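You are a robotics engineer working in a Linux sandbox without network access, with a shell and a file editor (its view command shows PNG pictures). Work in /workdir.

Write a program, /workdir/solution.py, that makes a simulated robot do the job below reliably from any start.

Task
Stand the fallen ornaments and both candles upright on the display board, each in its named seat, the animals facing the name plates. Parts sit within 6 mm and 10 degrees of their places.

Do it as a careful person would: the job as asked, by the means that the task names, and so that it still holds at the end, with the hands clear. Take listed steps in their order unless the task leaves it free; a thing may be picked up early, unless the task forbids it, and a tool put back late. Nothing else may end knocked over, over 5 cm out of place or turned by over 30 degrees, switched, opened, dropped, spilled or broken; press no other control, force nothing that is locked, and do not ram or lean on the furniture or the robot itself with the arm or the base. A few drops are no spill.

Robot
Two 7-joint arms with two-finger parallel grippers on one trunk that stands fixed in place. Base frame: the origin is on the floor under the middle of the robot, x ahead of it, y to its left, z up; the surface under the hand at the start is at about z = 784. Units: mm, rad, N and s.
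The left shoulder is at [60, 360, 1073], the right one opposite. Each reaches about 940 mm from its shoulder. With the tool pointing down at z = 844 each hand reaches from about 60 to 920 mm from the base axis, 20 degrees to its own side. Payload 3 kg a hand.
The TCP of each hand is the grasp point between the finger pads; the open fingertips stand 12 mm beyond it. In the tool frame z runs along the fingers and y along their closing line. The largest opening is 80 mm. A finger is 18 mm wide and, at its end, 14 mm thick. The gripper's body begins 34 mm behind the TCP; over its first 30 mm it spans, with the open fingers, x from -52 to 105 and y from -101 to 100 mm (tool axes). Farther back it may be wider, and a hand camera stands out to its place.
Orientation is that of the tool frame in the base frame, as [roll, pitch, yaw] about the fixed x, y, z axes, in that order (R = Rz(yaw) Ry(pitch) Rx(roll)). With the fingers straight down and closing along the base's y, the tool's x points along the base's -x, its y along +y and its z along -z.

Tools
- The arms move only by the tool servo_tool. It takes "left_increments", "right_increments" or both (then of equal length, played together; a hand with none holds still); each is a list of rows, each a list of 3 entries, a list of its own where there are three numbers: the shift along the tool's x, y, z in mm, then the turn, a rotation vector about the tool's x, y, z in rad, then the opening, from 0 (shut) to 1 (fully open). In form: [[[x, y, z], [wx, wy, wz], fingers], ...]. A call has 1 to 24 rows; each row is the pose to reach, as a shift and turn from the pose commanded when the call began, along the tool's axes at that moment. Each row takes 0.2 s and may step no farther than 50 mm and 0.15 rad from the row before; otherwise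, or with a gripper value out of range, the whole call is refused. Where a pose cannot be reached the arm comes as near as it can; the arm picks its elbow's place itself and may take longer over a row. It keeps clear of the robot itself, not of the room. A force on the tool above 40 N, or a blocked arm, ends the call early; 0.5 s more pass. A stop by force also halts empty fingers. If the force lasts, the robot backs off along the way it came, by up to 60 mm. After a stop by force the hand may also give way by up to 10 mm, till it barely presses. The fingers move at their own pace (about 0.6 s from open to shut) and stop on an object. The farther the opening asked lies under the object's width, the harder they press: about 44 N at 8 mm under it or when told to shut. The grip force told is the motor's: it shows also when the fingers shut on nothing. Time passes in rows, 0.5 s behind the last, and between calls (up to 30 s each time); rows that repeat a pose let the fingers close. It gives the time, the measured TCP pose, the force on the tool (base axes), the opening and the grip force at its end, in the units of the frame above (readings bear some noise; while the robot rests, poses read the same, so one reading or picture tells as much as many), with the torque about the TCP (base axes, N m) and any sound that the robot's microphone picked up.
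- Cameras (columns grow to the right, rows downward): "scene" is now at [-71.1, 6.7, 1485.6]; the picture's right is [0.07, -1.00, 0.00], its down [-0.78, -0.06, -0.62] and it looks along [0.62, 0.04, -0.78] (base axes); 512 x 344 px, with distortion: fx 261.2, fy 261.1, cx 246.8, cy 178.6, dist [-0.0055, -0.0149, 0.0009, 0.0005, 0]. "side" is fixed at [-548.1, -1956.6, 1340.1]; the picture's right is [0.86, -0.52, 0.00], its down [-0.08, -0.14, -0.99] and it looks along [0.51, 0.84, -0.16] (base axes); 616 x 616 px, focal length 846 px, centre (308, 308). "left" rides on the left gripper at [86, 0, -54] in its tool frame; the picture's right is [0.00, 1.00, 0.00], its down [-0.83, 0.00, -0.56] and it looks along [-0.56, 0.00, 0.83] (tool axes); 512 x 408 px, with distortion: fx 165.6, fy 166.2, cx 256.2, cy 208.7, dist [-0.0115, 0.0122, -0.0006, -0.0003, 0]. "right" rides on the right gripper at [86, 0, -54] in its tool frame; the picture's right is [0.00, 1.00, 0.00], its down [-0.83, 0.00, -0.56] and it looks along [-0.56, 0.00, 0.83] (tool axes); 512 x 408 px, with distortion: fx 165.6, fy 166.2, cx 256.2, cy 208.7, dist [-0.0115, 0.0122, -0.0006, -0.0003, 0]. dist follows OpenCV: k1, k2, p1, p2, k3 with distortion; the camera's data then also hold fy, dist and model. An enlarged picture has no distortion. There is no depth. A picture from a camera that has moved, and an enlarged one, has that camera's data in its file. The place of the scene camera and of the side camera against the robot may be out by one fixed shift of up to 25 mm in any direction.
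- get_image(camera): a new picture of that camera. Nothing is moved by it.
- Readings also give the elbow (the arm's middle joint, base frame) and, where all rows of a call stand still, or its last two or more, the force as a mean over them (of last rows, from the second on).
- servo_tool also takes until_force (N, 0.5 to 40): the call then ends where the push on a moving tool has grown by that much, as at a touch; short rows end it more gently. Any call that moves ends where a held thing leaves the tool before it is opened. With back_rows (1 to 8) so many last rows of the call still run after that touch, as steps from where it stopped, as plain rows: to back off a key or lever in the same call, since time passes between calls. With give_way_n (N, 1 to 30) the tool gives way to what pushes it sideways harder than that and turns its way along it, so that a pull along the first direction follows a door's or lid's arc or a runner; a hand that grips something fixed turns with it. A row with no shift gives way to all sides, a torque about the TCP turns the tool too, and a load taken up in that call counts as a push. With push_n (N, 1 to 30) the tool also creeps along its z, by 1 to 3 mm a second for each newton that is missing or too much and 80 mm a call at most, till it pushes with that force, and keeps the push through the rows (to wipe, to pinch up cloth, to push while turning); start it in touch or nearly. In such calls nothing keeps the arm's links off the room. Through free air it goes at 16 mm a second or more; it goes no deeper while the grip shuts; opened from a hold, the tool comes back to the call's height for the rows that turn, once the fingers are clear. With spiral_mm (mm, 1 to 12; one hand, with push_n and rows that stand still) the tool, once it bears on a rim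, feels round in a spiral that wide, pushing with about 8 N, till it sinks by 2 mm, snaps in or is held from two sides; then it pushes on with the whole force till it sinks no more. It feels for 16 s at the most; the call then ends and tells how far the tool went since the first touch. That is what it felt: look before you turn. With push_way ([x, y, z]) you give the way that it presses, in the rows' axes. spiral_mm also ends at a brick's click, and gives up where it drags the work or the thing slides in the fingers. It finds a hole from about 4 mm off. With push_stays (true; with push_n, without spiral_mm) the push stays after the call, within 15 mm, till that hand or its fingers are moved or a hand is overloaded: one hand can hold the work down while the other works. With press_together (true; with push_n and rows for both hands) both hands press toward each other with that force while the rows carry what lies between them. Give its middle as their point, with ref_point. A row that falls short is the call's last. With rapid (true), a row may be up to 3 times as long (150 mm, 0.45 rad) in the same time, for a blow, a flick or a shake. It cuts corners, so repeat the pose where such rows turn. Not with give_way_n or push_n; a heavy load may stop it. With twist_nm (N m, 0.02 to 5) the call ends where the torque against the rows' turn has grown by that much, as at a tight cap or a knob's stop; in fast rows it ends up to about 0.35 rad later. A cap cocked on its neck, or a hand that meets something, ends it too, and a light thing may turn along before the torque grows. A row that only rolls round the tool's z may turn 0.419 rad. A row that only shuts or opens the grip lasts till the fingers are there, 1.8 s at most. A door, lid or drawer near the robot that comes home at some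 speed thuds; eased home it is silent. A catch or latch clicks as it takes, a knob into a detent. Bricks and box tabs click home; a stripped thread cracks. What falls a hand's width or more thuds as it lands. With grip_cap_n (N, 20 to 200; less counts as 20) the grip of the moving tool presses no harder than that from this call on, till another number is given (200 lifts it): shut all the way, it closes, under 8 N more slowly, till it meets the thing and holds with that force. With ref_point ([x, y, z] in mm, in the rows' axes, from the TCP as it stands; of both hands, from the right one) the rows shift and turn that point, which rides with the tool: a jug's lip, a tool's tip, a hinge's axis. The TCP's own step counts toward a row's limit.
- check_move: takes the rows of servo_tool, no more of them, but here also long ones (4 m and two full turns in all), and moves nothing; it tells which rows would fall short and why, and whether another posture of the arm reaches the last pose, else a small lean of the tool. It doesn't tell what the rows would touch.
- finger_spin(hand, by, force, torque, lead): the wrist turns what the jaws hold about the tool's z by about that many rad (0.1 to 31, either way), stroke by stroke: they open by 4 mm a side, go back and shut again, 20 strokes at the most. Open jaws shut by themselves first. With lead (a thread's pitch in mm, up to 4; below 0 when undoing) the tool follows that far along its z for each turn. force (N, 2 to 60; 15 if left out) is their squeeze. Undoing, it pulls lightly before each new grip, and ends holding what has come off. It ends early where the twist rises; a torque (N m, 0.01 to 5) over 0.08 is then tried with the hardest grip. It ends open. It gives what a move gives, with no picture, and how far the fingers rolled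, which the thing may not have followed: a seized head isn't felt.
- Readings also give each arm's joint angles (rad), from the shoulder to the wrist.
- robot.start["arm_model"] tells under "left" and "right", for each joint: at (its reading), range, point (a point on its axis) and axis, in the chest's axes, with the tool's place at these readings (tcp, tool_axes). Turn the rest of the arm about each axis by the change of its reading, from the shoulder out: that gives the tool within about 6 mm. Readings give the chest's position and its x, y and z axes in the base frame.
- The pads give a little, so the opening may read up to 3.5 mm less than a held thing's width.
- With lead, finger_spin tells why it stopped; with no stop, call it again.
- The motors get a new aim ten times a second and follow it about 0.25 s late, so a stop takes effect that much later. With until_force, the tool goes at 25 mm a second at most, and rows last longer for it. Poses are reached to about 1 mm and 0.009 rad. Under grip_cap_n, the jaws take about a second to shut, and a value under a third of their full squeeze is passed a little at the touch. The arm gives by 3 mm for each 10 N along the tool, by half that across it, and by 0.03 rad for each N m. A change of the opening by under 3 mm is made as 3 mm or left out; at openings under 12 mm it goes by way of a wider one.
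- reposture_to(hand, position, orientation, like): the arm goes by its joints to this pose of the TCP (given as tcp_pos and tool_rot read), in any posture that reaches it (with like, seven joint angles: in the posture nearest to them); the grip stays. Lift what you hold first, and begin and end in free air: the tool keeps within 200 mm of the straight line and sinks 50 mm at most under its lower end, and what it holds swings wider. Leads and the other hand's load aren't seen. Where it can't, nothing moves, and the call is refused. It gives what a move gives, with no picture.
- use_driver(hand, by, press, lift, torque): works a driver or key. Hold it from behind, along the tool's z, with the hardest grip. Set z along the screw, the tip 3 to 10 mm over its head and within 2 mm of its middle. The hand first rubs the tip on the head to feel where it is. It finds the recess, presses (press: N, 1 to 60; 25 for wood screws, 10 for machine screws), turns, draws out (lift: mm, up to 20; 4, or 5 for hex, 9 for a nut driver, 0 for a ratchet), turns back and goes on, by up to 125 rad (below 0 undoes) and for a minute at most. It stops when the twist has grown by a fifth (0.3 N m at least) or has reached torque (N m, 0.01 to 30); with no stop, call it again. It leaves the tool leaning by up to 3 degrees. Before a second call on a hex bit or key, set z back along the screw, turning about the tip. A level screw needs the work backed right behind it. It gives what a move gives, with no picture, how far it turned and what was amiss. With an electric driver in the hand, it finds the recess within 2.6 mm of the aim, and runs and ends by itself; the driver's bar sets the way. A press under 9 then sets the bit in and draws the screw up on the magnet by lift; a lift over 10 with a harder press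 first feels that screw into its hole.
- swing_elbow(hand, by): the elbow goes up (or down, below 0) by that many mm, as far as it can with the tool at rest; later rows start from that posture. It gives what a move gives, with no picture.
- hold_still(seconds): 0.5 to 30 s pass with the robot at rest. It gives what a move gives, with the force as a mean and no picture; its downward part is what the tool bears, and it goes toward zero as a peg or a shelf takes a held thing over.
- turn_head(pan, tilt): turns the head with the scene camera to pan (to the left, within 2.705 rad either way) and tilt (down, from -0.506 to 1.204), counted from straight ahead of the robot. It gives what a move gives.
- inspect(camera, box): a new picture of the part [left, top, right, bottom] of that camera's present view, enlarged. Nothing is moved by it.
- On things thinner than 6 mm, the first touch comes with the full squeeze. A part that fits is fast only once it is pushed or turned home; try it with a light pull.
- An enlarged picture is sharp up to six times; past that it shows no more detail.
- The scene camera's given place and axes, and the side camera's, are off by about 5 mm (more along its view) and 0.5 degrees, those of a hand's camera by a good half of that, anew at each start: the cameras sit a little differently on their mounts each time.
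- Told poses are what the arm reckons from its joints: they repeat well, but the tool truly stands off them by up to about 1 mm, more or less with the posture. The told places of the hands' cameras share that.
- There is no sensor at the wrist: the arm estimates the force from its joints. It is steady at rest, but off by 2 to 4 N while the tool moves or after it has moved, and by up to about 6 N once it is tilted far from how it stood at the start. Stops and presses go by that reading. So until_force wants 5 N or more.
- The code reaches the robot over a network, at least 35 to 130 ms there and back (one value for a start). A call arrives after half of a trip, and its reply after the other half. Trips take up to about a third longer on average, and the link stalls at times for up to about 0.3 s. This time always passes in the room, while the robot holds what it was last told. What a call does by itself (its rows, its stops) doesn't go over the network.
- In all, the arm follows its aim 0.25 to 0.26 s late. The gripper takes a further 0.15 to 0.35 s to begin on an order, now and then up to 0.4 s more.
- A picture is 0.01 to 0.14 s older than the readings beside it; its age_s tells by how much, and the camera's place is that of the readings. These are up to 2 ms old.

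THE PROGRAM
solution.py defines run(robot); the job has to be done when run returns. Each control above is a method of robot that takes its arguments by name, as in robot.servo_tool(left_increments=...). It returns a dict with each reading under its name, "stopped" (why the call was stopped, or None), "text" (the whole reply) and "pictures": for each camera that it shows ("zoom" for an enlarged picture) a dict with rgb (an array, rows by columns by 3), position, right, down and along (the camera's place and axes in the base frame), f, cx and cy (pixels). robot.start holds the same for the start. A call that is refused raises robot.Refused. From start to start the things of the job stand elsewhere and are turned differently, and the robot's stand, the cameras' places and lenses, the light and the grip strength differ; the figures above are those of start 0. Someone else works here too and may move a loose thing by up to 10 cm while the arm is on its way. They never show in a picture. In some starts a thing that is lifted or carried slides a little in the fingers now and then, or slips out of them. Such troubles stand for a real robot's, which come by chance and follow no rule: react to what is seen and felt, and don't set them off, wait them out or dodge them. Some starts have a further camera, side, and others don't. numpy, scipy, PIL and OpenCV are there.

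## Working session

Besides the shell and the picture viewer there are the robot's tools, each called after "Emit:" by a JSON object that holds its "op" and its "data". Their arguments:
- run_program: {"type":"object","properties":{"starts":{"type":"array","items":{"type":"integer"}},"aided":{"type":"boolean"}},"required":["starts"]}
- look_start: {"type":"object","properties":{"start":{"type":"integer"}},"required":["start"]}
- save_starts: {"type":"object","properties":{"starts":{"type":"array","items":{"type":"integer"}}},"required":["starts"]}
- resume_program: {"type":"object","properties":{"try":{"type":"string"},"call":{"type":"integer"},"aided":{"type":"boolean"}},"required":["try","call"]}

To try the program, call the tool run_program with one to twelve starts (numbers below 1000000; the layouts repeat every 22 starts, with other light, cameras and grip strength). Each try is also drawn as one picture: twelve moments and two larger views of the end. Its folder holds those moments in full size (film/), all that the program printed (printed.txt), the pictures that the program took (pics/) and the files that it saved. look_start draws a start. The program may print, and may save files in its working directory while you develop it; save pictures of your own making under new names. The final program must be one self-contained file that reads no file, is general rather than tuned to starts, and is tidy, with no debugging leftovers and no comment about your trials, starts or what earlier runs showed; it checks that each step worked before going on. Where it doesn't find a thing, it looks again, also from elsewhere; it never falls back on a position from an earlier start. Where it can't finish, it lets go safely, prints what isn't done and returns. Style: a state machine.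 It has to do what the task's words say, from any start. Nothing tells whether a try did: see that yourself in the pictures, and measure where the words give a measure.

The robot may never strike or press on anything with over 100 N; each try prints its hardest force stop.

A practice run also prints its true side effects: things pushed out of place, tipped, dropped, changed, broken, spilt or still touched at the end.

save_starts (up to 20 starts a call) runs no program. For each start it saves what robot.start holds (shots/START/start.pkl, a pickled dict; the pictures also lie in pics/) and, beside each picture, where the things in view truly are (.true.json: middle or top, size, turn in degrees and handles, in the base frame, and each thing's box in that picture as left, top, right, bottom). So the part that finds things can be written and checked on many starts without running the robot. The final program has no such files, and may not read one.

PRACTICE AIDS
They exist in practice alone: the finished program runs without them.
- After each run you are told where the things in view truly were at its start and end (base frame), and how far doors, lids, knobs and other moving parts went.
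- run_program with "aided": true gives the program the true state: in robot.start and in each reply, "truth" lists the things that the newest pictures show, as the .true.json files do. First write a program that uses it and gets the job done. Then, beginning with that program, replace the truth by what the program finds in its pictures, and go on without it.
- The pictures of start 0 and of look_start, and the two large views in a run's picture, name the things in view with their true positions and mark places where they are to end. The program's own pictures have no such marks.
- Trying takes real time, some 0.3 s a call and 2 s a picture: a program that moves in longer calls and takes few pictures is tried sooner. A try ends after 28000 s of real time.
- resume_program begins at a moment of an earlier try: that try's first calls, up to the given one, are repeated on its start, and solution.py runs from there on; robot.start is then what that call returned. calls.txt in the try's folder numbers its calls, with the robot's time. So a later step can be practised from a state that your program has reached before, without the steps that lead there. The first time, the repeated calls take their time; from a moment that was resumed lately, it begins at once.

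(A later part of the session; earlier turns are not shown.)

```bash
cd /workdir && cut -c1-150 runs/016_start5/log.txt; for s in 0 11 13 16 21; do echo == $s; grep -v identify runs/016_start$s/log.txt | tail -10 | awk '{print}' | sed 's/\[[^]]*\]//' | cut -c1-90; grep -c identify runs/016_start$s/log.txt; done
```

```text
board [518.24  65.78 800.36   0.02   0.     0.02] 39.97801971435547 47.8
   identify flowers 16 [ 766. -221.  880.] 0.74 0.6
   identify tiger 17 [868. -24. 805.] 0.64 1.1
   identify spray 18 [659. 186. 805.] 0.53 0.4
   identify candle 19 [674. 299. 805.] 0.39 0.3
   identify candle 20 [863. 239. 805.] 0.92 0.3
   identify candle 21 [674. 299. 805.] 0.4 0.4
   identify candle 22 [797.  66. 805.] 0.82 0.3
   identify lion 23 [670. 298. 805.] 0.79 0.9
   identify panda 24 [909. 447. 805.] 0.36 0.9
   identify panda 25 [673.  59. 805.] 0.69 0.9
   identify rhino 26 [688. -50. 805.] 0.79 0.9
survey 60.345216035842896 47.8 [879.79 375.09 783.44]
panda [ 665.26   43.45  812.88 -106.54   -3.68   -1.35] [ 3.4  0.4 -1.3]
rhino [ 691.57  -21.92  819.22 -118.18   -5.48 -171.04] [ 4.   0.1 -1.5]
lion [676.76 268.56 797.66 -85.58  -2.55   6.27] [ 6.4  2.7 -2.7]
spray [688.06 192.62 785.72   3.61  -2.16   9.37] [ 9.6  3.9 33.5]
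candle [ 816.63  252.79  809.82  -88.89   -0.11 -116.47] [3.2 1.  1.4]
candle [801.55  65.33 785.91   0.47  -0.73   3.27] [3.2 0.1 1.8]
tiger [865.59 -58.42 802.59  87.62   2.82 165.67] [1.5 0.2 1.7]
flowers [ 621.62 -145.22  813.39    0.4    83.81  -15.88] [-102.7   68.5  -59.2]
second survey 1 62.46786141395569
panda [ 663.32   42.99  813.23 -103.47   -3.99   -0.86] [1.2 0.5 0.6] [2.93 3.16] 0.6 30
rhino [ 685.97  -20.78  822.42 -116.35   -3.39 -171.21] [-1.2  0.9  2. ] [6.27 2.78] 0.63 32
lion [671.25 265.47 799.97 -84.12  -0.05   6.31] [ 0.9 -0.4  0.1] [6.85 2.89] 0.87 34
   identify spray 36 [688. 192. 800.] 0.36 0.6
spray TROUBLE the spray is not where it was
candle [ 813.86  252.69  809.41  -89.5     1.02 -116.79] [0.4 0.8 0.7] [2.94 1.33] 0.87 38
candle [798.    64.34 780.65   0.78  -1.42 -14.31] [-0.8 -0.9 -3.5] [ 6.7  17.59] 0.69 40
tiger [862.04 -57.74 805.15  90.8    0.49 166.04] [-2.2  0.8  2.7] [3.92 3.95] 0.63 42
flowers [ 620.7  -147.49  812.25  -30.31   83.88  -43.25] [-103.    68.6  -61. ] [1.8  4.55] 0.9 44
103.04051065444946
== 0
second survey 1 79.52383470535278
panda  [ 0.8  1.  -0.9] [2.74 2.77] 0.6 34
rhino  [ 0.1 -1.6  0.7] [4.63 1.27] 0.81 36
lion  [-0.3 -0.2 -1.4] [6.62 6.22] 0.85 38
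spray  [-0.2  0.3 -4.9] [4.97 3.48] 0.57 40
candle  [ 0.   0.5 -0.5] [3.62 4.81] 0.68 42
candle  [ 0.3 -0.2 -0.5] [2.77 1.53] 0.84 44
tiger  [-1.   0.2 -1.7] [2.86 7.43] 0.66 46
flowers  [-103.5   66.4  -61.5] [2.52 2.51] 0.92 48
130.38423895835876
17
== 11
second survey 1 65.72973084449768
panda  [0.5 1.  0.1] [3.2  3.43] 0.6 31
rhino  [ 0.3 -0.3  2.2] [5.69 2.95] 0.6 33
lion  [ 0.5 -0.   0.8] [7.37 4.46] 0.88 35
spray TROUBLE the spray is not where it was
candle  [-0.5 -0.7 -3. ] [5.12 5.37] 0.86 39
candle  [-1.3  0.2 -3.9] [ 7.23 10.04] 0.71 41
tiger  [-0.4  2.1 -2.6] [4.39 6.55] 0.67 43
flowers  [-103.1   67.7  -61. ] [1.61 4.75] 0.89 45
107.17423558235168
14
== 13
second survey 1 67.59439659118652
panda  [ 1.1 -0.7 -0. ] [2.98 4.72] 0.62 32
rhino  [ 0.2 -1.2  1.4] [4.73 1.49] 0.81 34
lion  [ 0.6 -0.4  0.6] [6.86 3.16] 0.88 36
spray  [ 0.7  0.4 -0.7] [4.75 1.26] 0.63 38
candle  [0.6 1.  0.9] [1.81 2.62] 0.89 40
candle  [-1.2 -0.7 -1.7] [5.44 5.48] 0.7 42
tiger  [-0.1  1.3 -3.4] [5.3  7.47] 0.68 44
flowers  [-103.3   68.7  -60.7] [2.56 2.69] 0.73 46
102.2654299736023
13
== 16
second survey 1 67.02004599571228
panda  [1.3 1.6 0.4] [2.88 1.41] 0.61 31
rhino  [0.1 0.2 2.7] [6.02 2.56] 0.7 33
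lion  [0.6 1.2 1.7] [6.99 3.94] 0.87 35
spray  [-24.1  -2.5  -2.4] [3.67 2.54] 0.51 37
candle  [ 0.4  1.  -2.5] [6.21 5.87] 0.71 39
candle  [-0.4  0.3  1.4] [3.77 1.75] 0.79 41
tiger  [-1.4  1.3 -1.5] [3.68 5.86] 0.67 43
flowers  [-102.9   68.3  -61.2] [2.8  5.87] 0.9 45
107.37124633789062
13
== 21
second survey 2 73.99828481674194
panda  [ 1.5  1.  -0.3] [2.52 2.91] 0.62 34
rhino  [0.2 0.1 1.7] [5.57 3.27] 0.69 36
lion  [1.6 0.3 0.5] [6.67 4.17] 0.88 38
spray  [-23.6  -2.8  -2.9] [3.31 2.3 ] 0.51 40
candle  [ 1.6 -0.8 -1. ] [2.9  5.69] 0.9 42
candle  [ 0.2 -0.4 -4. ] [ 6.28 18.56] 0.71 44
tiger  [-2.4  0.1  2. ] [3.81 5.31] 0.63 46
flowers  [-103.    68.6  -61. ] [1.58 6.09] 0.9 48
112.63615703582764
15
```

```bash
cd /workdir && cat >> dev/offline.py <<'E'
def known(d,i,name=None,k=0):
    r=d['views'][i]; P=[p for n,p in r['things'] if n==name]; return P[k]
def screens_of(d,i,name,k=0):
    r=d['views'][i]; skip=[j for j,(n,p) in enumerate(r['things']) if n==name][k]
    return [move_balls(p,SHAPES[n].balls) for j,(n,p) in enumerate(r['things']) if j!=skip and p is not None]
def show(v,shape,frame,size=280,screens=()):
    p=shape.outline(frame,v.eye)[0]; return draw(v,p,size,cols=v.sees(p,screens))
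def true_of(d,name):
    out={}
    for r in d['views']:
        for t in r['truth'] or ():
            if name in t['name'] and 'small' not in t['name'] and 'snuffer' not in t['name']: out[tuple(np.round(np.array(t['centre'])/30))]=t
    return list(out.values())
E
cat > /tmp/x.py <<'E'
ims=[]; s=SHAPES['spray']
for run,ids in (('016_start5',(18,36)),('016_start16',(18,37)),('016_start0',(40,)),('016_start13',(38,))):
    d=load_rec(run); T=true_of(d,'spray bottle')[0]
    tp=s.resting(turn(Z,T['yaw']+180)@turn(X,90),(*T['centre'][:2],788))
    for i in ids:
        v=d['view'](i); f=fit(s,tp,[v],LYING_PLAY); print(run,i,v.camera.name,'true fit',round(agreement(s,f,v),2),np.array(difference(f,tp,s.centre)))
        ims.append(show(v,s,f))
        ray=[r for r in spots(v,s)]; ray=min(ray,key=lambda r:np.linalg.norm(np.cross(r,apply(tp,s.sign_centre)-v.eye)))
        res=[]
        for g in guesses(v,s,ray,786,[]):
            f=fit(s,g,[v],LYING_PLAY,reaches=WIDE_SEARCH); res.append((agreement(s,f,v),f)); print('    ',np.array(difference(g,tp,s.centre)),np.array(difference(f,tp,s.centre)),round(res[-1][0],2))
        ims.append(show(v,s,max(res,key=lambda r:r[0])[1]))
grid(ims,6,'/workdir/viz/m.png',280)
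E
tools/run.sh /tmp/x.py
```

```text
016_start5 18 scene true fit 0.62 [3.02 1.86]
     [6.43 6.  ] [2.34 5.21] 0.51
     [ 34.67 123.52] [ 35.34 127.28] 0.44
     [ 34.97 112.27] [ 35.57 120.57] 0.45
     [ 19.87 176.  ] [ 21.27 178.63] 0.48
     [35.15 91.11] [35.4  93.52] 0.44
     [ 9.99 14.  ] [ 8.5  10.13] 0.38
016_start5 36 left true fit 0.73 [2.62 0.81]
     [4.32 4.  ] [2.81 1.14] 0.73
     [12.17 16.  ] [11.24 17.54] 0.35
     [ 3.78 24.  ] [ 9.51 25.31] 0.32
     [15.96 36.  ] [16.62 35.1 ] 0.24
     [ 5.57 44.  ] [12.22 35.1 ] 0.31
     [64.55 96.  ] [63.67 99.25] 0.33
016_start16 18 scene true fit 0.63 [2.96 1.73]
     [5.87 5.  ] [2.26 6.01] 0.51
     [ 34.75 122.93] [ 34.75 125.68] 0.43
     [ 35.44 111.75] [ 34.52 121.72] 0.48
     [34.75 90.98] [34.59 95.02] 0.44
     [ 22.34 175.  ] [ 21.26 179.09] 0.52
     [ 9.84 15.  ] [ 8.94 10.36] 0.35
016_start16 37 left true fit 0.79 [5.12 2.62]
     [2.67 5.  ] [5.61 2.83] 0.79
     [ 6.78 15.  ] [8.4  9.56] 0.43
     [ 5.87 25.  ] [ 9.16 28.11] 0.36
     [ 67.2 105. ] [ 67.67 108.61] 0.43
     [59.52 85.  ] [63.66 86.9 ] 0.33
     [ 63.86 105.  ] [ 64.36 103.26] 0.35
016_start0 40 left true fit 0.62 [3.03 2.28]Traceback (most recent call last):
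  File "/tmp/all_3469.py", line 1577, in <module>
    ray=[r for r in spots(v,s)]; ray=min(ray,key=lambda r:np.linalg.norm(np.cross(r,apply(tp,s.sign_centre)-v.eye)))
                                     ~~~^^^^^^^^^^^^^^^^^^^^^^^^^^^^^^^^^^^^^^^^^^^^^^^^^^^^^^^^^^^^^^^^^^^^^^^^^^^^
ValueError: min() iterable argument is empty
```

View /workdir/viz/m.png

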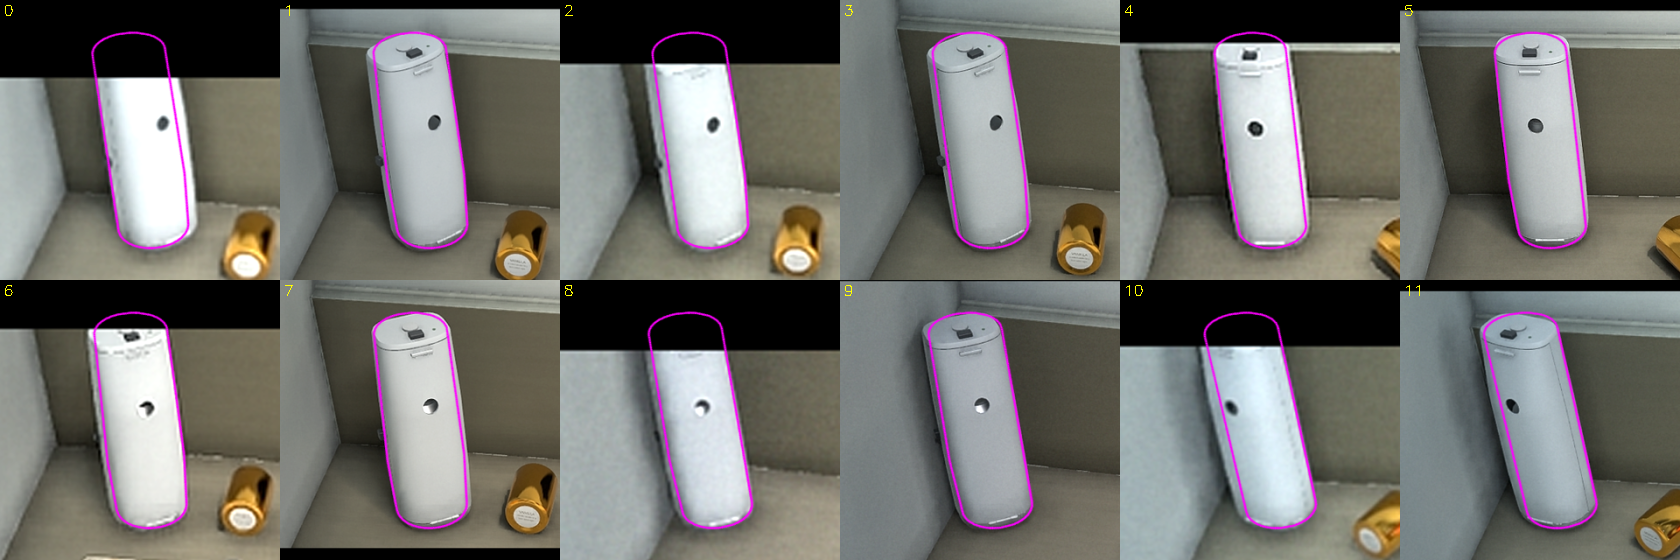

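```bash
cd /workdir && sed -i 's/ray=\[r for r in spots(v,s)\]; /ray=[r for r in spots(v,s)] or [unit(apply(tp,s.sign_centre)-v.eye)]; /; s/print(.    .,np.array(difference(g.*$/pass/' /tmp/x.py && sed -i 's/^        ray=\[r/        ims.append(draw(type("V",(),dict(pixels=v.pixels,size=v.size,rgb=cv2.cvtColor((v.tint("green")*255).astype(np.uint8),cv2.COLOR_GRAY2RGB))),s.outline(f,v.eye)[0],280))\n        ray=[r/' /tmp/x.py && tools/run.sh /tmp/x.py && echo ok
```

```text
016_start5 18 scene true fit 0.62 [3.02 1.86]
016_start5 36 left true fit 0.73 [2.62 0.81]
016_start16 18 scene true fit 0.63 [2.96 1.73]
016_start16 37 left true fit 0.79 [5.12 2.62]
016_start0 40 left true fit 0.62 [3.03 2.28]
016_start13 38 left true fit 0.64 [2.5  2.04]
ok
```

View /workdir/viz/m.png

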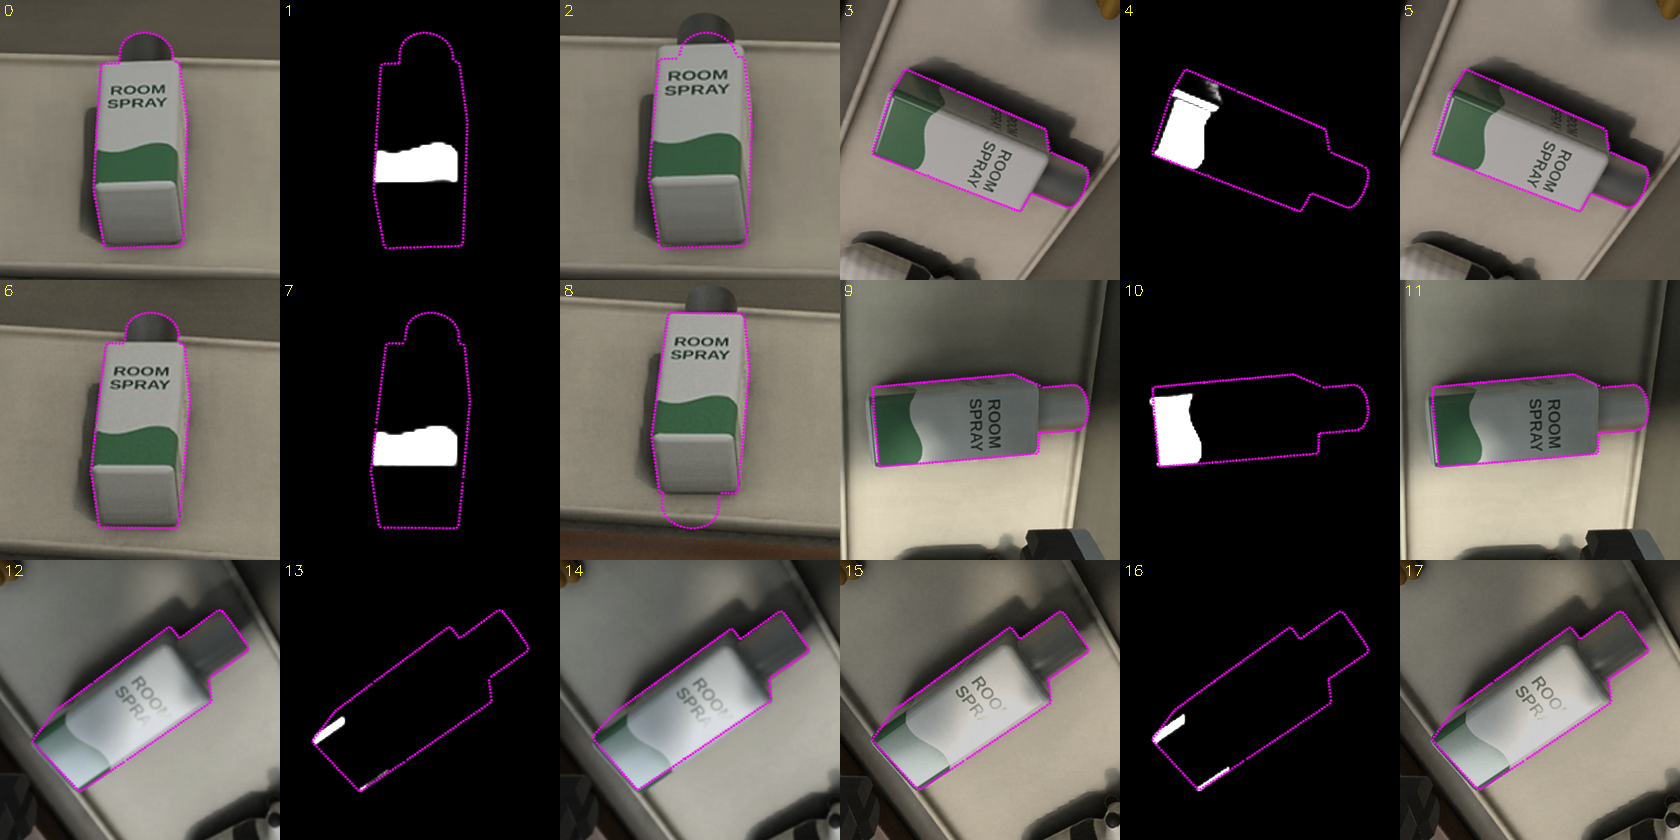

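```bash
cd /workdir && python3 - <<'E'
p='/workdir/src/54_finder.py'; s=open(p).read()
a=s.index("    if shape.leafy:\n        leaves = apply"); b=s.index("def spots(")
s=s[:a]+'''    return float((0.65 * on_edges + 0.35 * colour_match(shape, frame, view, screens, on_edges)) * min(1, len(points) / 70))


def colour_match(shape, frame, view, screens, otherwise):
    """How well the shape's sign colour fills the parts that should have it, and keeps to them."""
    centre, cell_size = apply(frame, shape.centre), shape.radius / 25
    if shape.leafy:
        leaves = apply(frame, shape.foliage[:, :3])
        leaves = leaves[view.sees(leaves)]
        return min(1, 1.5 * view.sample(view.tint(shape.sign), leaves[None]).mean()) if len(leaves) else otherwise
    sight, distance = looking(view.eye, centre), np.linalg.norm(centre - view.eye)
    drawing = sketch(shape, inverse(sight) @ frame, distance / cell_size, 35)
    plane = picture_plane(sight, distance, cell_size, 35)
    seen = view.sees(plane, screens) & ndimage.binary_dilation(drawing, iterations=6)
    own = np.isin(drawing, [number + 1 for number, (colour, _) in enumerate(shape.parts) if colour == shape.sign]) & seen
    if own.sum() < 30:
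        return otherwise
    tint = view.sample(view.tint(shape.sign), plane)
    return math.sqrt(min(1, 1.6 * tint[own].mean())) * (tint[own].sum() + 1) / (tint[seen].sum() + 1)


def picture_plane(sight, distance, cell_size, half):
    """A square grid of points across a sight line."""
    steps = np.arange(-half, half + 1) * cell_size
    plane = np.dstack([*np.meshgrid(steps, steps), np.full((len(steps),) * 2, distance)])
    return apply(sight, plane.reshape(-1, 3)).reshape(plane.shape)


'''+s[b:]
s=s.replace('''    steps = np.arange(-half - slack, half + slack + 1) * cell_size
    plane = np.dstack([*np.meshgrid(steps, steps), np.full((len(steps),) * 2, distance)])
    plane = apply(sight, plane.reshape(-1, 3)).reshape(plane.shape)
''','''    plane = picture_plane(sight, distance, cell_size, half + slack)
''')
s=s.replace("    points, normals, parts = visible_outline(shape, frame, view, screens)\n    if len(points) < 25","    points, normals, _ = visible_outline(shape, frame, view, screens)\n    if len(points) < 25")
open(p,'w').write(s)
E
cat > /tmp/x.py <<'E'
res={}
for run in ('016_start0','016_start5','016_start11','016_start13','016_start16','016_start21'):
    d=load_rec(run); last=d['views'][-1]['things']; P=[]
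    for n,p in last:
        if n=='spray':
            T=true_of(d,'spray bottle')[0]; p=SHAPES[n].resting(turn(Z,T['yaw']+180)@turn(X,90),(*T['centre'][:2],788))
        P.append((n,p))
    for j,(n,p) in enumerate(P):
        s=SHAPES[n]; scr=[move_balls(q,SHAPES[m].balls) for i,(m,q) in enumerate(P) if i!=j]
        ids=[i for i,(c,t) in enumerate(d['tags'][:-1]) if t==n]; ids=ids[2:] if j==5 else ids[:2]
        for i in ids:
            v=d['view'](i); f=fit(s,p,[v],LYING_PLAY,screens=scr); good=agreement(s,f,v,scr)
            c=apply(p,s.sign_centre); rays=[r for r in spots(v,s) if np.linalg.norm(np.cross(r,c-v.eye))<45] or [unit(c-v.eye)]
            right,wrong=[0],[0]
            for g in guesses(v,s,rays[0],786,scr):
                f=fit(s,g,[v],LYING_PLAY,screens=scr,reaches=WIDE_SEARCH); a=agreement(s,f,v,scr)
                ok=np.linalg.norm(apply(f,s.centre)-apply(p,s.centre))<14 and (f[:3,2]@p[:3,2]>.96) and (s.folds>1 or difference(f,p)[1]<16)
                (right if ok else wrong).append(a)
            res.setdefault((n+str(j),v.camera.name=='scene'),[]).append('%.2f/%.2f/%.2f'%(good,max(right),max(wrong)))
        if n in('lion','candle'):
            o=SHAPES['candle' if n=='lion' else 'lion']; v=d['view'](ids[0])
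            res.setdefault((n+str(j)+' as other',1),[]).append('%.2f'%max(agreement(o,fit(o,g,[v],LYING_PLAY,reaches=WIDE_SEARCH),v) for g in guesses(v,o,unit(apply(p,s.centre)-v.eye),786,[])))
for k,v in res.items(): print(k,*v)
E
tools/run.sh /tmp/x.py
```

```text
('panda0', True) 0.80/0.80/0.54 0.82/0.81/0.58 0.80/0.79/0.54 0.79/0.78/0.59 0.81/0.79/0.58 0.82/0.81/0.58
('panda0', False) 0.66/0.67/0.37 0.67/0.67/0.37 0.67/0.67/0.36 0.77/0.79/0.57 0.69/0.68/0.38 0.66/0.67/0.38
('rhino1', True) 0.86/0.86/0.64 0.85/0.86/0.69 0.86/0.84/0.67 0.85/0.85/0.61 0.86/0.85/0.68 0.85/0.84/0.68
('rhino1', False) 0.89/0.89/0.77 0.76/0.76/0.65 0.72/0.71/0.61 0.87/0.87/0.78 0.85/0.85/0.76 0.84/0.84/0.74
('lion2', True) 0.72/0.82/0.60 0.81/0.81/0.61 0.82/0.83/0.62 0.81/0.82/0.61 0.81/0.83/0.63 0.80/0.81/0.62
('lion2', False) 0.84/0.84/0.66 0.86/0.86/0.77 0.83/0.83/0.74 0.87/0.86/0.75 0.82/0.82/0.72 0.83/0.83/0.72
('lion2 as other', 1) 0.55 0.55 0.52 0.57 0.54 0.52
('spray3', True) 0.75/0.75/0.67 0.79/0.69/0.72 0.76/0.75/0.62 0.75/0.74/0.47 0.80/0.78/0.58 0.79/0.78/0.57
('spray3', False) 0.69/0.63/0.37 0.87/0.87/0.48 0.87/0.87/0.50 0.74/0.74/0.31 0.91/0.91/0.54 0.91/0.91/0.55
('candle4', True) 0.89/0.91/0.76 0.90/0.90/0.63 0.92/0.93/0.68 0.89/0.88/0.45 0.90/0.91/0.78 0.92/0.92/0.84
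('candle4', False) 0.61/0.61/0.47 0.93/0.93/0.74 0.80/0.78/0.90 0.97/0.97/0.88 0.69/0.54/0.60 0.95/0.95/0.85
('candle4 as other', 1) 0.58 0.55 0.50 0.53 0.58 0.58
('candle5', True) 0.88/0.88/0.72 0.85/0.91/0.76 0.82/0.88/0.76 0.84/0.87/0.74 0.86/0.86/0.53 0.86/0.91/0.75
('candle5', False) 0.86/0.86/0.81 0.62/0.62/0.55 0.68/0.58/0.43 0.64/0.59/0.45 0.84/0.84/0.88 0.68/0.54/0.62
('candle5 as other', 1) 0.55 0.57 0.61 0.54 0.51 0.58
('tiger6', True) 0.70/0.69/0.56 0.77/0.79/0.60 0.62/0.75/0.61 0.60/0.74/0.60 0.58/0.74/0.61 0.71/0.71/0.60
('tiger6', False) 0.72/0.73/0.65 0.73/0.74/0.64 0.73/0.73/0.65 0.73/0.73/0.66 0.75/0.75/0.65 0.70/0.71/0.66
('flowers7', True) 0.86/0.85/0.73 0.79/0.80/0.66 0.80/0.81/0.66 0.86/0.86/0.75 0.80/0.82/0.67 0.81/0.83/0.77
('flowers7', False) 0.94/0.82/0.37 0.91/0.00/0.53 0.90/0.00/0.50 0.73/0.72/0.52 0.91/0.00/0.67 0.91/0.00/0.55
```

```bash
cd /workdir && cat > /tmp/x.py <<'E'
ims=[]
for run,j in (('016_start0',4),('016_start11',4),('016_start16',4),('016_start5',5),('016_start13',5),('016_start16',5)):
    d=load_rec(run); P=d['views'][-1]['things']; n,p=P[j]; s=SHAPES[n]; scr=[move_balls(q,SHAPES[m].balls) for i,(m,q) in enumerate(P) if i!=j and m!='spray']
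    ids=[i for i,(c,t) in enumerate(d['tags'][:-1]) if t==n]; ids=ids[2:] if j==5 else ids[:2]
    v=d['view'](ids[1]); f=fit(s,p,[v],LYING_PLAY,screens=scr); ims.append(show(v,s,f)); print(run,round(agreement(s,f,v,scr),2),round(colour_match(s,f,v,scr,0),2),six(f),v.eye-f[:3,3])
    ims.append(draw(type("V",(),dict(pixels=v.pixels,size=v.size,rgb=cv2.cvtColor((v.tint("gold")*255).astype(np.uint8),cv2.COLOR_GRAY2RGB))),s.outline(f,v.eye)[0],280))
    F=[fit(s,g,[v],LYING_PLAY,screens=scr,reaches=WIDE_SEARCH) for g in guesses(v,s,unit(apply(p,s.centre)-v.eye),786,scr)]
    f=max(F,key=lambda f:agreement(s,f,v,scr)); ims.append(show(v,s,f)); print('   ',round(agreement(s,f,v,scr),2),six(f))
grid(ims,6,'/workdir/viz/m.png',280)
E
tools/run.sh /tmp/x.py && echo ok
```

```text
016_start0 0.61 0.27 [793.94 -34.19 781.94   4.1    0.99  -1.84] [ 46.89 -30.89 231.26]
    0.58 [802.8  -31.95 787.14   7.13  -6.54  -0.42]
016_start11 0.8 0.82 [776.36 220.18 798.38 -80.96   1.64 -53.02] [ 70.49  40.75 204.32]
    0.9 [826.97 258.56 807.33 -93.62   2.83 126.03]
016_start16 0.69 0.37 [817.37  76.14 781.57   0.69  -1.69 -14.26] [ 46.95  24.4  233.1 ]
    0.52 [824.24  77.84 786.32   1.49  -7.2    0.87]
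016_start5 0.62 0.3 [798.04  64.3  780.51   0.82  -1.42 -16.35] [ 44.89  22.76 229.51]
    0.63 [798.15  64.28 780.92   0.13  -1.62   6.88]
016_start13 0.64 0.31 [794.92 -65.38 782.48   0.42   1.57   1.36] [ 49.02 -25.64 221.95]
    0.59 [807.67 -60.46 789.07   7.14  -8.85  -6.32]
016_start16 0.84 0.97 [792.65 198.13 810.34 -89.91  -2.86 -88.63] [ -50.51 -142.16  121.5 ]
    0.88 [854.49 195.87 814.06 -94.26  -1.51  87.53]
ok
```

View /workdir/viz/m.png

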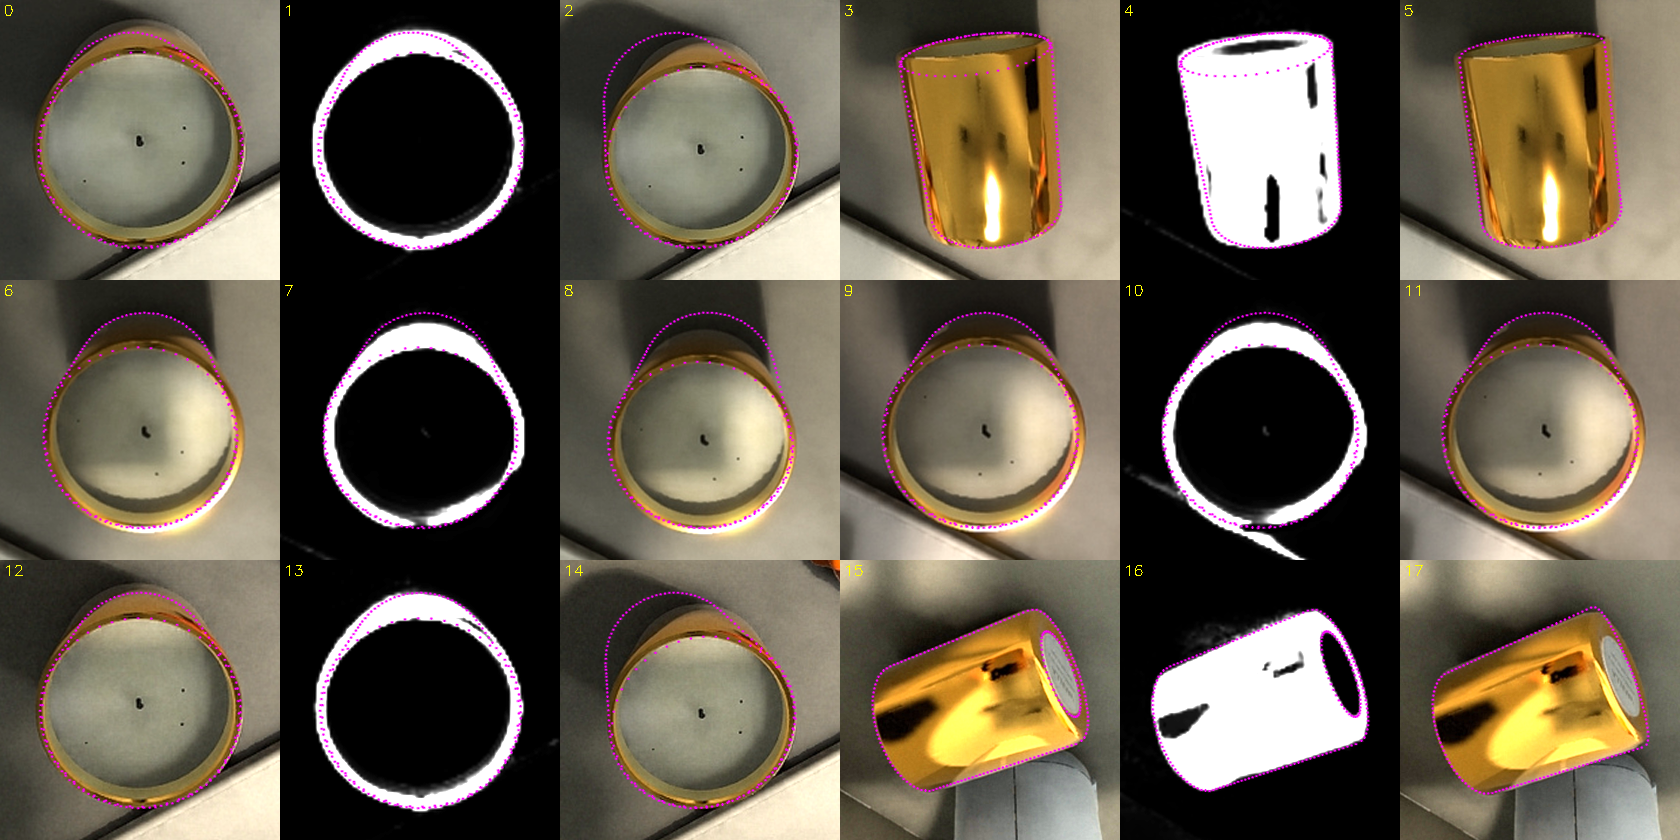

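```bash
cd /workdir && python3 - <<'E'
p='/workdir/src/50_camera.py'; s=open(p).read()
a=s.index("    def edges("); b=s.index("        pixel = np.linalg")
s=s[:a]+'''    def edges(self, points, normals, reach, mixes):
        """How far along each normal the nearest clear edge lies, and how clear it is (0 to 1).

        Only a rise of a point's mix of the tones counts; where the mix is all zero, any change does.
        """
'''+s[b:]
s=s.replace('''        if signed is None:
            strength = np.linalg.norm(slopes * (1, 2.5, 2), axis=2)
        else:
            strength = np.maximum(np.einsum("nsk,nk->ns", slopes, signed), 0)
''','''        strength = np.where(mixes.any(1)[:, None], np.maximum(np.einsum("nsk,nk->ns", slopes, mixes), 0),
                            np.linalg.norm(slopes * (1, 2.5, 2), axis=2))
''')
s=s.replace('''SURROUNDINGS = (''','''OUTWARD_MIXES = {"gold": (0, -1, 2), "pale": (0, 1, -2)}
SURROUNDINGS = (''')
open(p,'w').write(s)
p='/workdir/src/54_finder.py'; s=open(p).read()
s=s.replace("points, normals, _ = visible_outline","points, normals, mixes = visible_outline").replace("view.edges(points, normals, reach)","view.edges(points, normals, reach, mixes)").replace("view.edges(points, normals, 3 * slack)","view.edges(points, normals, 3 * slack, mixes)")
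s=s.replace("return np.zeros((0, 3)), np.zeros((0, 3)), np.zeros(0, int)","return np.zeros((3, 0, 3))")
s=s.replace("    return points[seen], normals[seen], parts[seen]",'''    mixes = np.array([OUTWARD_MIXES.get(colour, (0, 0, 0)) for colour in [colour for colour, _ in shape.parts] + ["pale"]])
    return points[seen], normals[seen], mixes[parts[seen]]''')
open(p,'w').write(s)
E
cat > dev/ev1.py <<'E'
R16=('016_start0','016_start5','016_start11','016_start13','016_start16','016_start21')
def groups(names):
    G=[]
    for run in R16:
        d=load_rec(run); P=d['views'][-1]['things']
        for j,(n,p) in enumerate(P):
            if n not in names: continue
            scr=[move_balls(q,SHAPES[m].balls) for i,(m,q) in enumerate(P) if i!=j and m!='spray']
            ids=[i for i,(c,t) in enumerate(d['tags'][:-1]) if t==n]; ids=ids[2:] if j==5 else ids[:2]
            T=min(true_of(d,n),key=lambda t:np.linalg.norm(t['centre']-apply(p,SHAPES[n].centre)))
            G.append(dict(name=n,pose=p,views=[d['view'](i) for i in ids[::-1]],screens=scr,truth=np.array(T['centre'])))
    return G
E
cat > /tmp/x.py <<'E'
G=groups(['candle'])
def candle(r0,r1,top,disc): return Shape([("gold", ROUND, [(r0, 0, 2.5, 2.5), (r1, 0, top, 0.5)])],"gold", ((0, 0), (-88, 0), (180, 0)),[],folds=24, discs=((0, 15.3, -1), (top+.5, disc, 1)))
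for par in ((21.5,24.7,61.2,24.6),(21.5,24.7,61.2,22.8),(21.5,25,61.5,22.8),(22,25,61.5,22),(21.8,25.3,61.5,23.2)):
    s=candle(*par); E=[];A=[];E1=[]
    for g in G:
        f=fit(s,g['pose'],g['views'],LYING_PLAY,screens=g['screens']); E.append(np.r_[apply(f,s.centre)-g['truth'],np.degrees(np.arccos(f[2,2]))]); A.append([agreement(s,f,v,g['screens']) for v in g['views']])
    E=np.array(E);A=np.array(A); print(par,'lying',E[::2].mean(0),E[::2].std(0),A[::2].mean(0),'standing',E[1::2].mean(0),E[1::2].std(0),A[1::2].mean(0))
G=groups(['lion','tiger'])
for mix in ({},{'ochre':(0,-1,2),'brown':(0,-2,1.5),'orange':(0,-1.5,1.5)}):
    OUTWARD_MIXES.update(mix); E=[];A=[]
    for g in G:
        s=SHAPES[g['name']]; f=fit(s,g['pose'],g['views'],LYING_PLAY,screens=g['screens']); E.append(np.r_[apply(f,s.centre)-g['truth'],np.degrees(np.arccos(f[2,2]))]); A.append([agreement(s,f,v,g['screens']) for v in g['views']])
    E=np.array(E);A=np.array(A); print('lion',E[::2].mean(0),E[::2].std(0),A[::2].mean(0),'tiger',E[1::2].mean(0),E[1::2].std(0),A[1::2].mean(0))
E
cat dev/ev1.py /tmp/x.py > /tmp/y.py; tools/run.sh /tmp/y.py
```

```text
(21.5, 24.7, 61.2, 24.6) lying [ 0.68  0.39  0.55 59.89] [ 0.42  0.64  1.25 39.32] [0.81 0.6 ] standing [-0.49 -0.27 -0.41 32.91] [ 1.23  0.94  1.51 40.3 ] [0.71 0.52]
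(21.5, 24.7, 61.2, 22.8) lying [ 0.72  0.35  0.76 59.98] [ 0.39  0.64  1.41 39.2 ] [0.81 0.59] standing [-0.34 -0.49 -0.14 32.61] [ 1.13  1.08  1.4  40.51] [0.68 0.5 ]
(21.5, 25, 61.5, 22.8) lying [ 0.51  0.22 -0.75 59.95] [ 0.44  0.73  1.08 39.59] [0.82 0.51] standing [-0.42 -0.36 -1.81 32.43] [ 1.32  1.58  1.81 40.76] [0.7  0.46]
(22, 25, 61.5, 22) lying [ 0.13 -0.03 -2.37 58.97] [ 0.72  0.64  1.37 39.14] [0.83 0.44] standing [-0.94 -0.21 -2.72 33.23] [ 1.99  1.94  1.82 39.97] [0.73 0.44]
(21.8, 25.3, 61.5, 23.2) lying [ 0.13  0.05 -2.59 59.25] [ 0.71  0.77  1.12 39.08] [0.81 0.43] standing [-0.62 -0.27 -3.07 32.56] [ 1.59  2.14  1.75 40.66] [0.68 0.44]
lion [ 0.66  0.05  0.33 83.11] [0.55 0.57 1.08 1.04] [0.83 0.59] tiger [-1.37  0.97 -0.71 90.94] [1.16 0.82 2.71 0.86] [0.72 0.58]
lion [ 0.7  -0.09  0.03 83.66] [0.54 0.63 1.09 1.23] [0.81 0.56] tiger [-1.82  0.73 -0.06 91.68] [1.28 0.93 2.6  1.23] [0.71 0.54]
```

```bash
cd /workdir && python3 - <<'E'
p='/workdir/src/54_finder.py'; s=open(p).read()
a=s.index("    pivot, frame, change = pose(axes"); b=s.index("def visible_outline")
s=s[:a]+'''    plays = np.concatenate([play] + [[0.5 if view.camera.hand else 2.5] * 3 for view in views])
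    pivot, frame, change = pose(axes, apply(guess, shape.centre)), guess, np.zeros(len(plays))
    for reach in reaches:
        rows, wanted = [np.diag(1 / plays)], [-change / plays]
        for number, view in enumerate(views):
            own = slice(6 + 3 * number, 9 + 3 * number)
            points, normals, mixes = visible_outline(shape, shifted(frame, change[own]), view, screens)
            if len(points) > 10:
                offsets, clearness = view.edges(points, normals, reach, mixes)
                weights = robust(offsets, clearness, reach, 40) / (0.1 + np.linalg.norm(points[0] - view.eye) / 700)
                row = np.zeros((len(points), len(plays)))
                row[:, :6], row[:, own] = sensitivity(shifted(pivot, axes @ change[:3] + change[own]), points, normals), normals
                rows.append(row * weights[:, None])
                wanted.append(offsets * weights)
        change += np.linalg.lstsq(np.vstack(rows), np.concatenate(wanted), rcond=None)[0]
        frame = pivot @ twist(change[:6]) @ inverse(pivot) @ guess
    return frame


'''+s[b:]
s=s.replace("The play says how far it may be off along and about the given axes (mm, then rad).","The play says how far it may be off along and about the given axes (mm, then rad). Each view may be\n    shifted a little too, the head's more than a hand's.")
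open(p,'w').write(s)
p='/workdir/dev/ev1.py'; s=open(p).read()
s=s.replace("    return G","    return sorted(G,key=lambda g:(g['name'],g['pose'][2,2]>.7))")
open(p,'w').write(s)
E
sed -i 's/\[::2\]/[:6]/g; s/\[1::2\]/[6:]/g' /tmp/x.py; cat dev/ev1.py /tmp/x.py > /tmp/y.py; tools/run.sh /tmp/y.py
```

```text
(21.5, 24.7, 61.2, 24.6) lying [ 0.6   0.33 -1.31 86.81] [0.71 1.   1.12 2.59] [0.89 0.46] standing [-0.42 -0.28  0.02  4.29] [1.23 0.66 1.55 0.73] [0.62 0.54]
(21.5, 24.7, 61.2, 22.8) lying [ 0.72  0.43 -1.03 87.16] [0.71 0.89 0.88 2.2 ] [0.92 0.47] standing [-0.76 -0.77 -0.26  4.72] [1.46 0.82 1.64 1.07] [0.6 0.5]
(21.5, 25, 61.5, 22.8) lying [ 0.87  0.58 -1.95 87.34] [0.93 1.34 0.95 2.3 ] [0.91 0.43] standing [-0.79 -0.76 -2.    3.78] [1.16 1.06 1.42 0.69] [0.62 0.46]
(22, 25, 61.5, 22) lying [ 0.99  0.76 -2.75 87.11] [1.18 1.64 1.04 2.23] [0.91 0.4 ] standing [-1.36 -0.86 -2.75  4.54] [1.57 1.05 1.69 1.58] [0.67 0.45]
(21.8, 25.3, 61.5, 23.2) lying [ 0.91  0.73 -3.   86.88] [1.25 1.79 1.09 2.72] [0.87 0.4 ] standing [-1.36 -1.05 -3.48  4.31] [1.43 1.42 1.32 1.33] [0.61 0.44]
lion [ 0.66 -0.05 -0.26 82.69] [0.57 0.56 0.95 0.63] [0.84 0.52] tiger [-0.95  1.41 -1.69 90.67] [1.06 0.8  2.2  0.89] [0.72 0.54]
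lion [ 0.68 -0.2  -0.67 82.94] [0.6  0.62 1.14 0.86] [0.81 0.48] tiger [-1.02  1.34 -1.6  90.57] [1.16 0.87 2.18 1.37] [0.71 0.48]
```

```bash
cd /workdir && sed -i 's/(61.7, 24.6, 1)/(61.7, 23.4, 1)/' src/35_shapes.py && python3 - <<'E'
p='/workdir/src/54_finder.py'; s=open(p).read()
s=s.replace('''LYING_PLAY = np.array([30, 30, 2.5, 0.1, 0.1, 0.5])
''','''LYING_PLAY = np.array([30, 30, 2.5, 0.1, 0.1, 0.5])
STANDING_PLAY = np.array([30, 30, 2.0, 0.004, 0.004, 0.5])
''')
s=s.replace('''def visible_outline(''','''def is_upright(frame):
    return frame[2, 2] > math.cos(12 * DEG)


def levelled(frame):
    """The nearest pose that stands exactly upright."""
    return tool_pose(frame[:3, 3], Z, frame[:3, 1])


def fit_resting(shape, guess, views, screens, reaches=NEAR_SEARCH):
    guess, play = (levelled(guess), STANDING_PLAY) if is_upright(guess) else (guess, LYING_PLAY)
    return fit(shape, guess, views, play, screens=screens, reaches=reaches)


def visible_outline(''')
open(p,'w').write(s)
p='/workdir/src/60_cell.py'; s=open(p).read()
s=s.replace('''
    @property
    def upright(self):
        return self.pose[2, 2] > math.cos(12 * DEG)
''','')
open(p,'w').write(s)
p='/workdir/src/66_search.py'; s=open(p).read()
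s=s.replace("GOOD, SURE = 0.6, 0.42","GOOD, SURE = 0.7, 0.5")
s=s.replace('''        frame = fit(shape, guess, [view], LYING_PLAY, screens=screens, reaches=WIDE_SEARCH)
        centre = apply(frame, shape.centre)
        if all(np.linalg.norm(centre - other.centre) > 28 for other in cell.placed(thing)):
            found.append((agreement(shape, frame, view, screens), frame))
''','''        for reaches in (NEAR_SEARCH, WIDE_SEARCH):
            frame = fit_resting(shape, guess, [view], screens, reaches)
            if all(np.linalg.norm(apply(frame, shape.centre) - other.centre) > 28 for other in cell.placed(thing)):
                found.append((agreement(shape, frame, view, screens), frame))
''')
s=s.replace('''        again = [other for other in sightings(cell, thing, close) if np.linalg.norm(other - place) < 45]
        found.append(identify(cell, thing, close, again[0] if again else place))
''','''        found.append(identify(cell, thing, close, place))
''')
s=s.replace('''    shape, screens, found = thing.shape, cell.screens(thing), [(0.0, None)]
''','''    shape, screens, found = thing.shape, cell.screens(thing), [(0.0, None)]
    place = next((seen for seen in sightings(cell, thing, view) if np.linalg.norm(seen - place) < shape.radius + 10), place)
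''')
s=s.replace("frame = fit(shape, thing.pose, [view], LYING_PLAY, screens=screens)","frame = fit_resting(shape, thing.pose, [view], screens)")
a=s.index("    frame = fit(shape, thing.pose, views[:1]"); b=s.index("def examine")
s=s[:a]+'''    frames = [fit_resting(shape, thing.pose, views[:1], screens, reaches) for reaches in (NEAR_SEARCH, WIDE_SEARCH)]
    found = [(agreement(shape, frame, views[0], screens), frame) for frame in frames]
    if max(score for score, _ in found) < GOOD and not shape.leafy:
        score, frame = identify(cell, thing, views[0], thing.centre)
        found.append((score - 0.08, frame))
    score, frame = max(found, key=lambda one: one[0])
    if score < SURE:
        raise Trouble(f"the {thing.name} is not where it was")
    current = views[:1] + [view for view in views[1:] if np.less(difference(
        frame, fit_resting(shape, frame, [view], screens), shape.centre), (5 if view.camera.hand else 10, 10)).all()]
    thing.pose = fit_resting(shape, frame, current, screens)


'''+s[b:]
open(p,'w').write(s)
E
cat > src/70_plans.py <<'E'


# ------------------------------------------------------------------ planning

APPROACH, HOVER = 70.0, 45.0
SEAT_LEAN = 20
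STANDING_HEADROOM = 6.0
MEETING_PLACES = ((370, 0, 900), (370, 0, 960))


def approaches(tools):
    return np.stack([backed(tools, distance) for distance in (APPROACH, 40, 15, 0)], 1)


def descents(tools):
    return np.stack([shifted(tools, Z * height) for height in (HOVER, 20, 0)], 1)


def clearance(obstacles, tools, opening):
    """The least clearance of the hand over each row of tool poses (n, k, 4, 4)."""
    flat = tools.reshape(-1, 4, 4)
    gaps = [obstacles.hand_gap(flat[first:first + 200], opening) for first in range(0, len(flat), 200)]
    return np.concatenate(gaps).reshape(tools.shape[:2]).min(1)


def seats_directly(shape, grasp):
    return shape.leafy or grasp.lean <= SEAT_LEAN


def plan_lowering(hand, thing, grasp, places, costs, room):
    """A reach that sets the held thing down at one of the places, with this much room round it."""
    cell, tools = hand.cell, places @ grasp.tool
    obstacles, ways = cell.obstacles(hand, thing, parked=True), descents(tools)
    others = np.vstack([(0, 0, -1e4, 0), *cell.screens(thing)])
    costs = costs + crowding(clearance(obstacles, np.concatenate([ways, approaches(tools)], 1), grasp.opening), 2, 10)
    costs += crowding(obstacles.hand_gap(ways[:, 0], grasp.opening), 5, 25) / 2
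    for number in np.flatnonzero(np.isfinite(costs)):
        balls = move_balls(places[number], thing.shape.balls)
        costs[number] += crowding(ball_gaps(balls[None], others)[0], room, 2 * room + 10)
        costs[number] += crowding(obstacles.ball_gap(balls[None] + (0, 0, HOVER, 0))[0], 3, 10)
    return next(reaches(hand, ways, costs, obstacles, 48), None)


def plan_seating(hand, thing, grasp):
    """A reach that sets the held thing into a free seat of its name; the reach's seat says which."""
    cell = hand.cell
    seats, places = zip(*[(seat, place) for seat in cell.free_seats(thing) for place in seat.poses(cell.board)])
    costs = np.array([grasp.lean / 30 + 0.002 * seat.centre[1] * -np.sign(hand.arm.shoulder[1]) for seat in seats])
    reach = plan_lowering(hand, thing, grasp, np.array(places), costs, 2)
    if reach:
        reach.seat, reach.place = seats[reach.number], places[reach.number]
    return reach


def plan_putting(hand, thing, grasp, rotation):
    """A reach that puts the held thing on the free table before the board, tilted as by the rotation."""
    cell, shape = hand.cell, thing.shape
    middle = np.clip(np.mean([seat.centre[1] for seat in cell.free_seats(thing)]), -120, 120)
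    sites = [(x, y) for x in (-150, -200) for y in range(-240, 241, 80)]
    pivot = pose(None, -rotation @ shape.centre if not shape.leafy else (0, 0, 0))
    lifted = Z * -shape.lowest(pivot @ pose(rotation))
    places = np.array([cell.board @ pose(turn(Z, yaw), (x, y, -BOARD_THICKNESS)) @ shifted(pivot @ pose(rotation), lifted)
                       for x, y in sites for yaw in range(0, 360, 30)])
    costs = np.repeat([abs(y - middle) / 300 + (-150 - x) / 150 for x, y in sites], 12)
    if is_upright(pose(rotation)) and shape.folds == 1:
        costs += (1 + places[:, :3, 0] @ cell.board[:3, 0]) / 2
    reach = plan_lowering(hand, thing, grasp, places, costs, 35)
    if reach:
        reach.place = places[reach.number]
    return reach


def mutual_gaps(one, other, relative, fine=False):
    """Gaps between two grippers, for poses (n, 4, 4) of the other in the frame of the one."""
    def gaps(gripper, frames, of):
        return gripper.boxes.distance(apply(frames, (of.fine_points if fine else of.points)[:, :3])).min(1)

    return np.minimum(gaps(one, relative, other), gaps(other, inverse(relative), one))


@functools.cache
def takings(shape):
    """The grasps by which a second hand may take a thing over, as tool poses in its frame."""
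    options = [(grasp, variant @ grasp.tool) for grasp in shape.grasps if seats_directly(shape, grasp)
               for variant in shape.variants(np.eye(4))]
    return [grasp for grasp, _ in options], np.array([tool for _, tool in options])


@functools.cache
def partners(shape, grasp):
    """The best grasps for taking the thing from a hand that holds it like this, with what they cost."""
    grasps, tools = takings(shape)
    relative, giver = inverse(grasp.tool) @ tools, Gripper.at(grasp.width)
    rough = mutual_gaps(giver, Gripper.at(np.median([other.opening for other in grasps])), relative)
    costs, found = crowding(rough, 3, 12) + [other.cost + other.lean / 30 for other in grasps], []
    for number in np.argsort(costs)[:min(4, np.isfinite(costs).sum())]:
        other, tool = grasps[number], relative[number]
        coming = mutual_gaps(giver, Gripper.at(other.opening), np.array([backed(tool, d) for d in (0, 12, 30, 60)]), True)
        going = mutual_gaps(Gripper.at(grasp.opening), Gripper.at(other.width), np.array([shifted(tool, Z * d) for d in (0, 12, 30, 60)]), True)
        cost = crowding(min(coming.min(), going.min()), 3, 12) + other.cost + other.lean / 30
        if np.isfinite(cost):
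            found.append((float(cost), Grasp(tools[number], other.width, other.cost)))
    return sorted(found, key=lambda one: one[0])


def meeting_poses(giver, grasp, other):
    """Poses of a thing between the hands, such that each hand comes from its own side and from above."""
    ahead, side = grasp.tool[:3, 2], np.sign(giver.arm.shoulder[1])
    own = tool_pose((grasp.tool[:3, 3] + other.tool[:3, 3]) / 2, ahead + other.tool[:3, 2], other.tool[:3, 2] - ahead)
    attitudes = list(itertools.product((0, 30, -30, 60, -60), (0, 30, 60), (0, 25, -25)))
    frames = [pose(turn(Z, yaw) @ turn(Y, -pitch) @ turn(X, roll)) @ tool_pose((0, 0, 0), -Z, Y * side) @ inverse(own)
              for yaw, pitch, roll in attitudes]
    costs = [np.abs(attitude) @ (0.004, 0.002, 0.004) + place[2] / 100 for place in MEETING_PLACES for attitude in attitudes]
    return np.array([shifted(frame, place) for place in MEETING_PLACES for frame in frames]), np.array(costs) - min(costs)


def plan_pass(giver, thing, grasp):
    """Reaches for both hands to pass the held thing from one to the other, and the taker's grasp."""
    cell, taker, obstacles = giver.cell, giver.other, giver.cell.obstacles(without=thing)
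    for _, other in partners(thing.shape, grasp)[:3]:
        if not plan_seating(taker, thing, other):
            continue
        frames, costs = meeting_poses(giver, grasp, other)
        giving, taking = approaches(frames @ grasp.tool), approaches(frames @ other.tool)
        costs += crowding(np.minimum(clearance(obstacles, giving, grasp.opening), clearance(obstacles, taking, other.opening)), 15, 35)
        costs += sum(hand.arm.postures(ways[:, -1])[1].min(1) for hand, ways in ((giver, giving), (taker, taking))) * 0.7
        for gives in itertools.islice(reaches(giver, giving, costs, obstacles, 24), 6):
            arm = giver.solid(gives.joints[-1], gripper=False)[1]
            way, arms = taking[[gives.number]], Obstacles(obstacles.boxes.boxes, [obstacles.balls, *arm])
            takes = next(reaches(taker, way, crowding(clearance(arms, way, other.opening), 8, 20), arms), None)
            if takes and Obstacles([(np.eye(4), *ROBOT_STAND)], taker.solid(takes.joints[-1], gripper=False)[1]).hand_gap(
                    giving[gives.number], grasp.opening).min() > 8:
                return gives, takes, other
    return None
E
```

```text
(no output)
```

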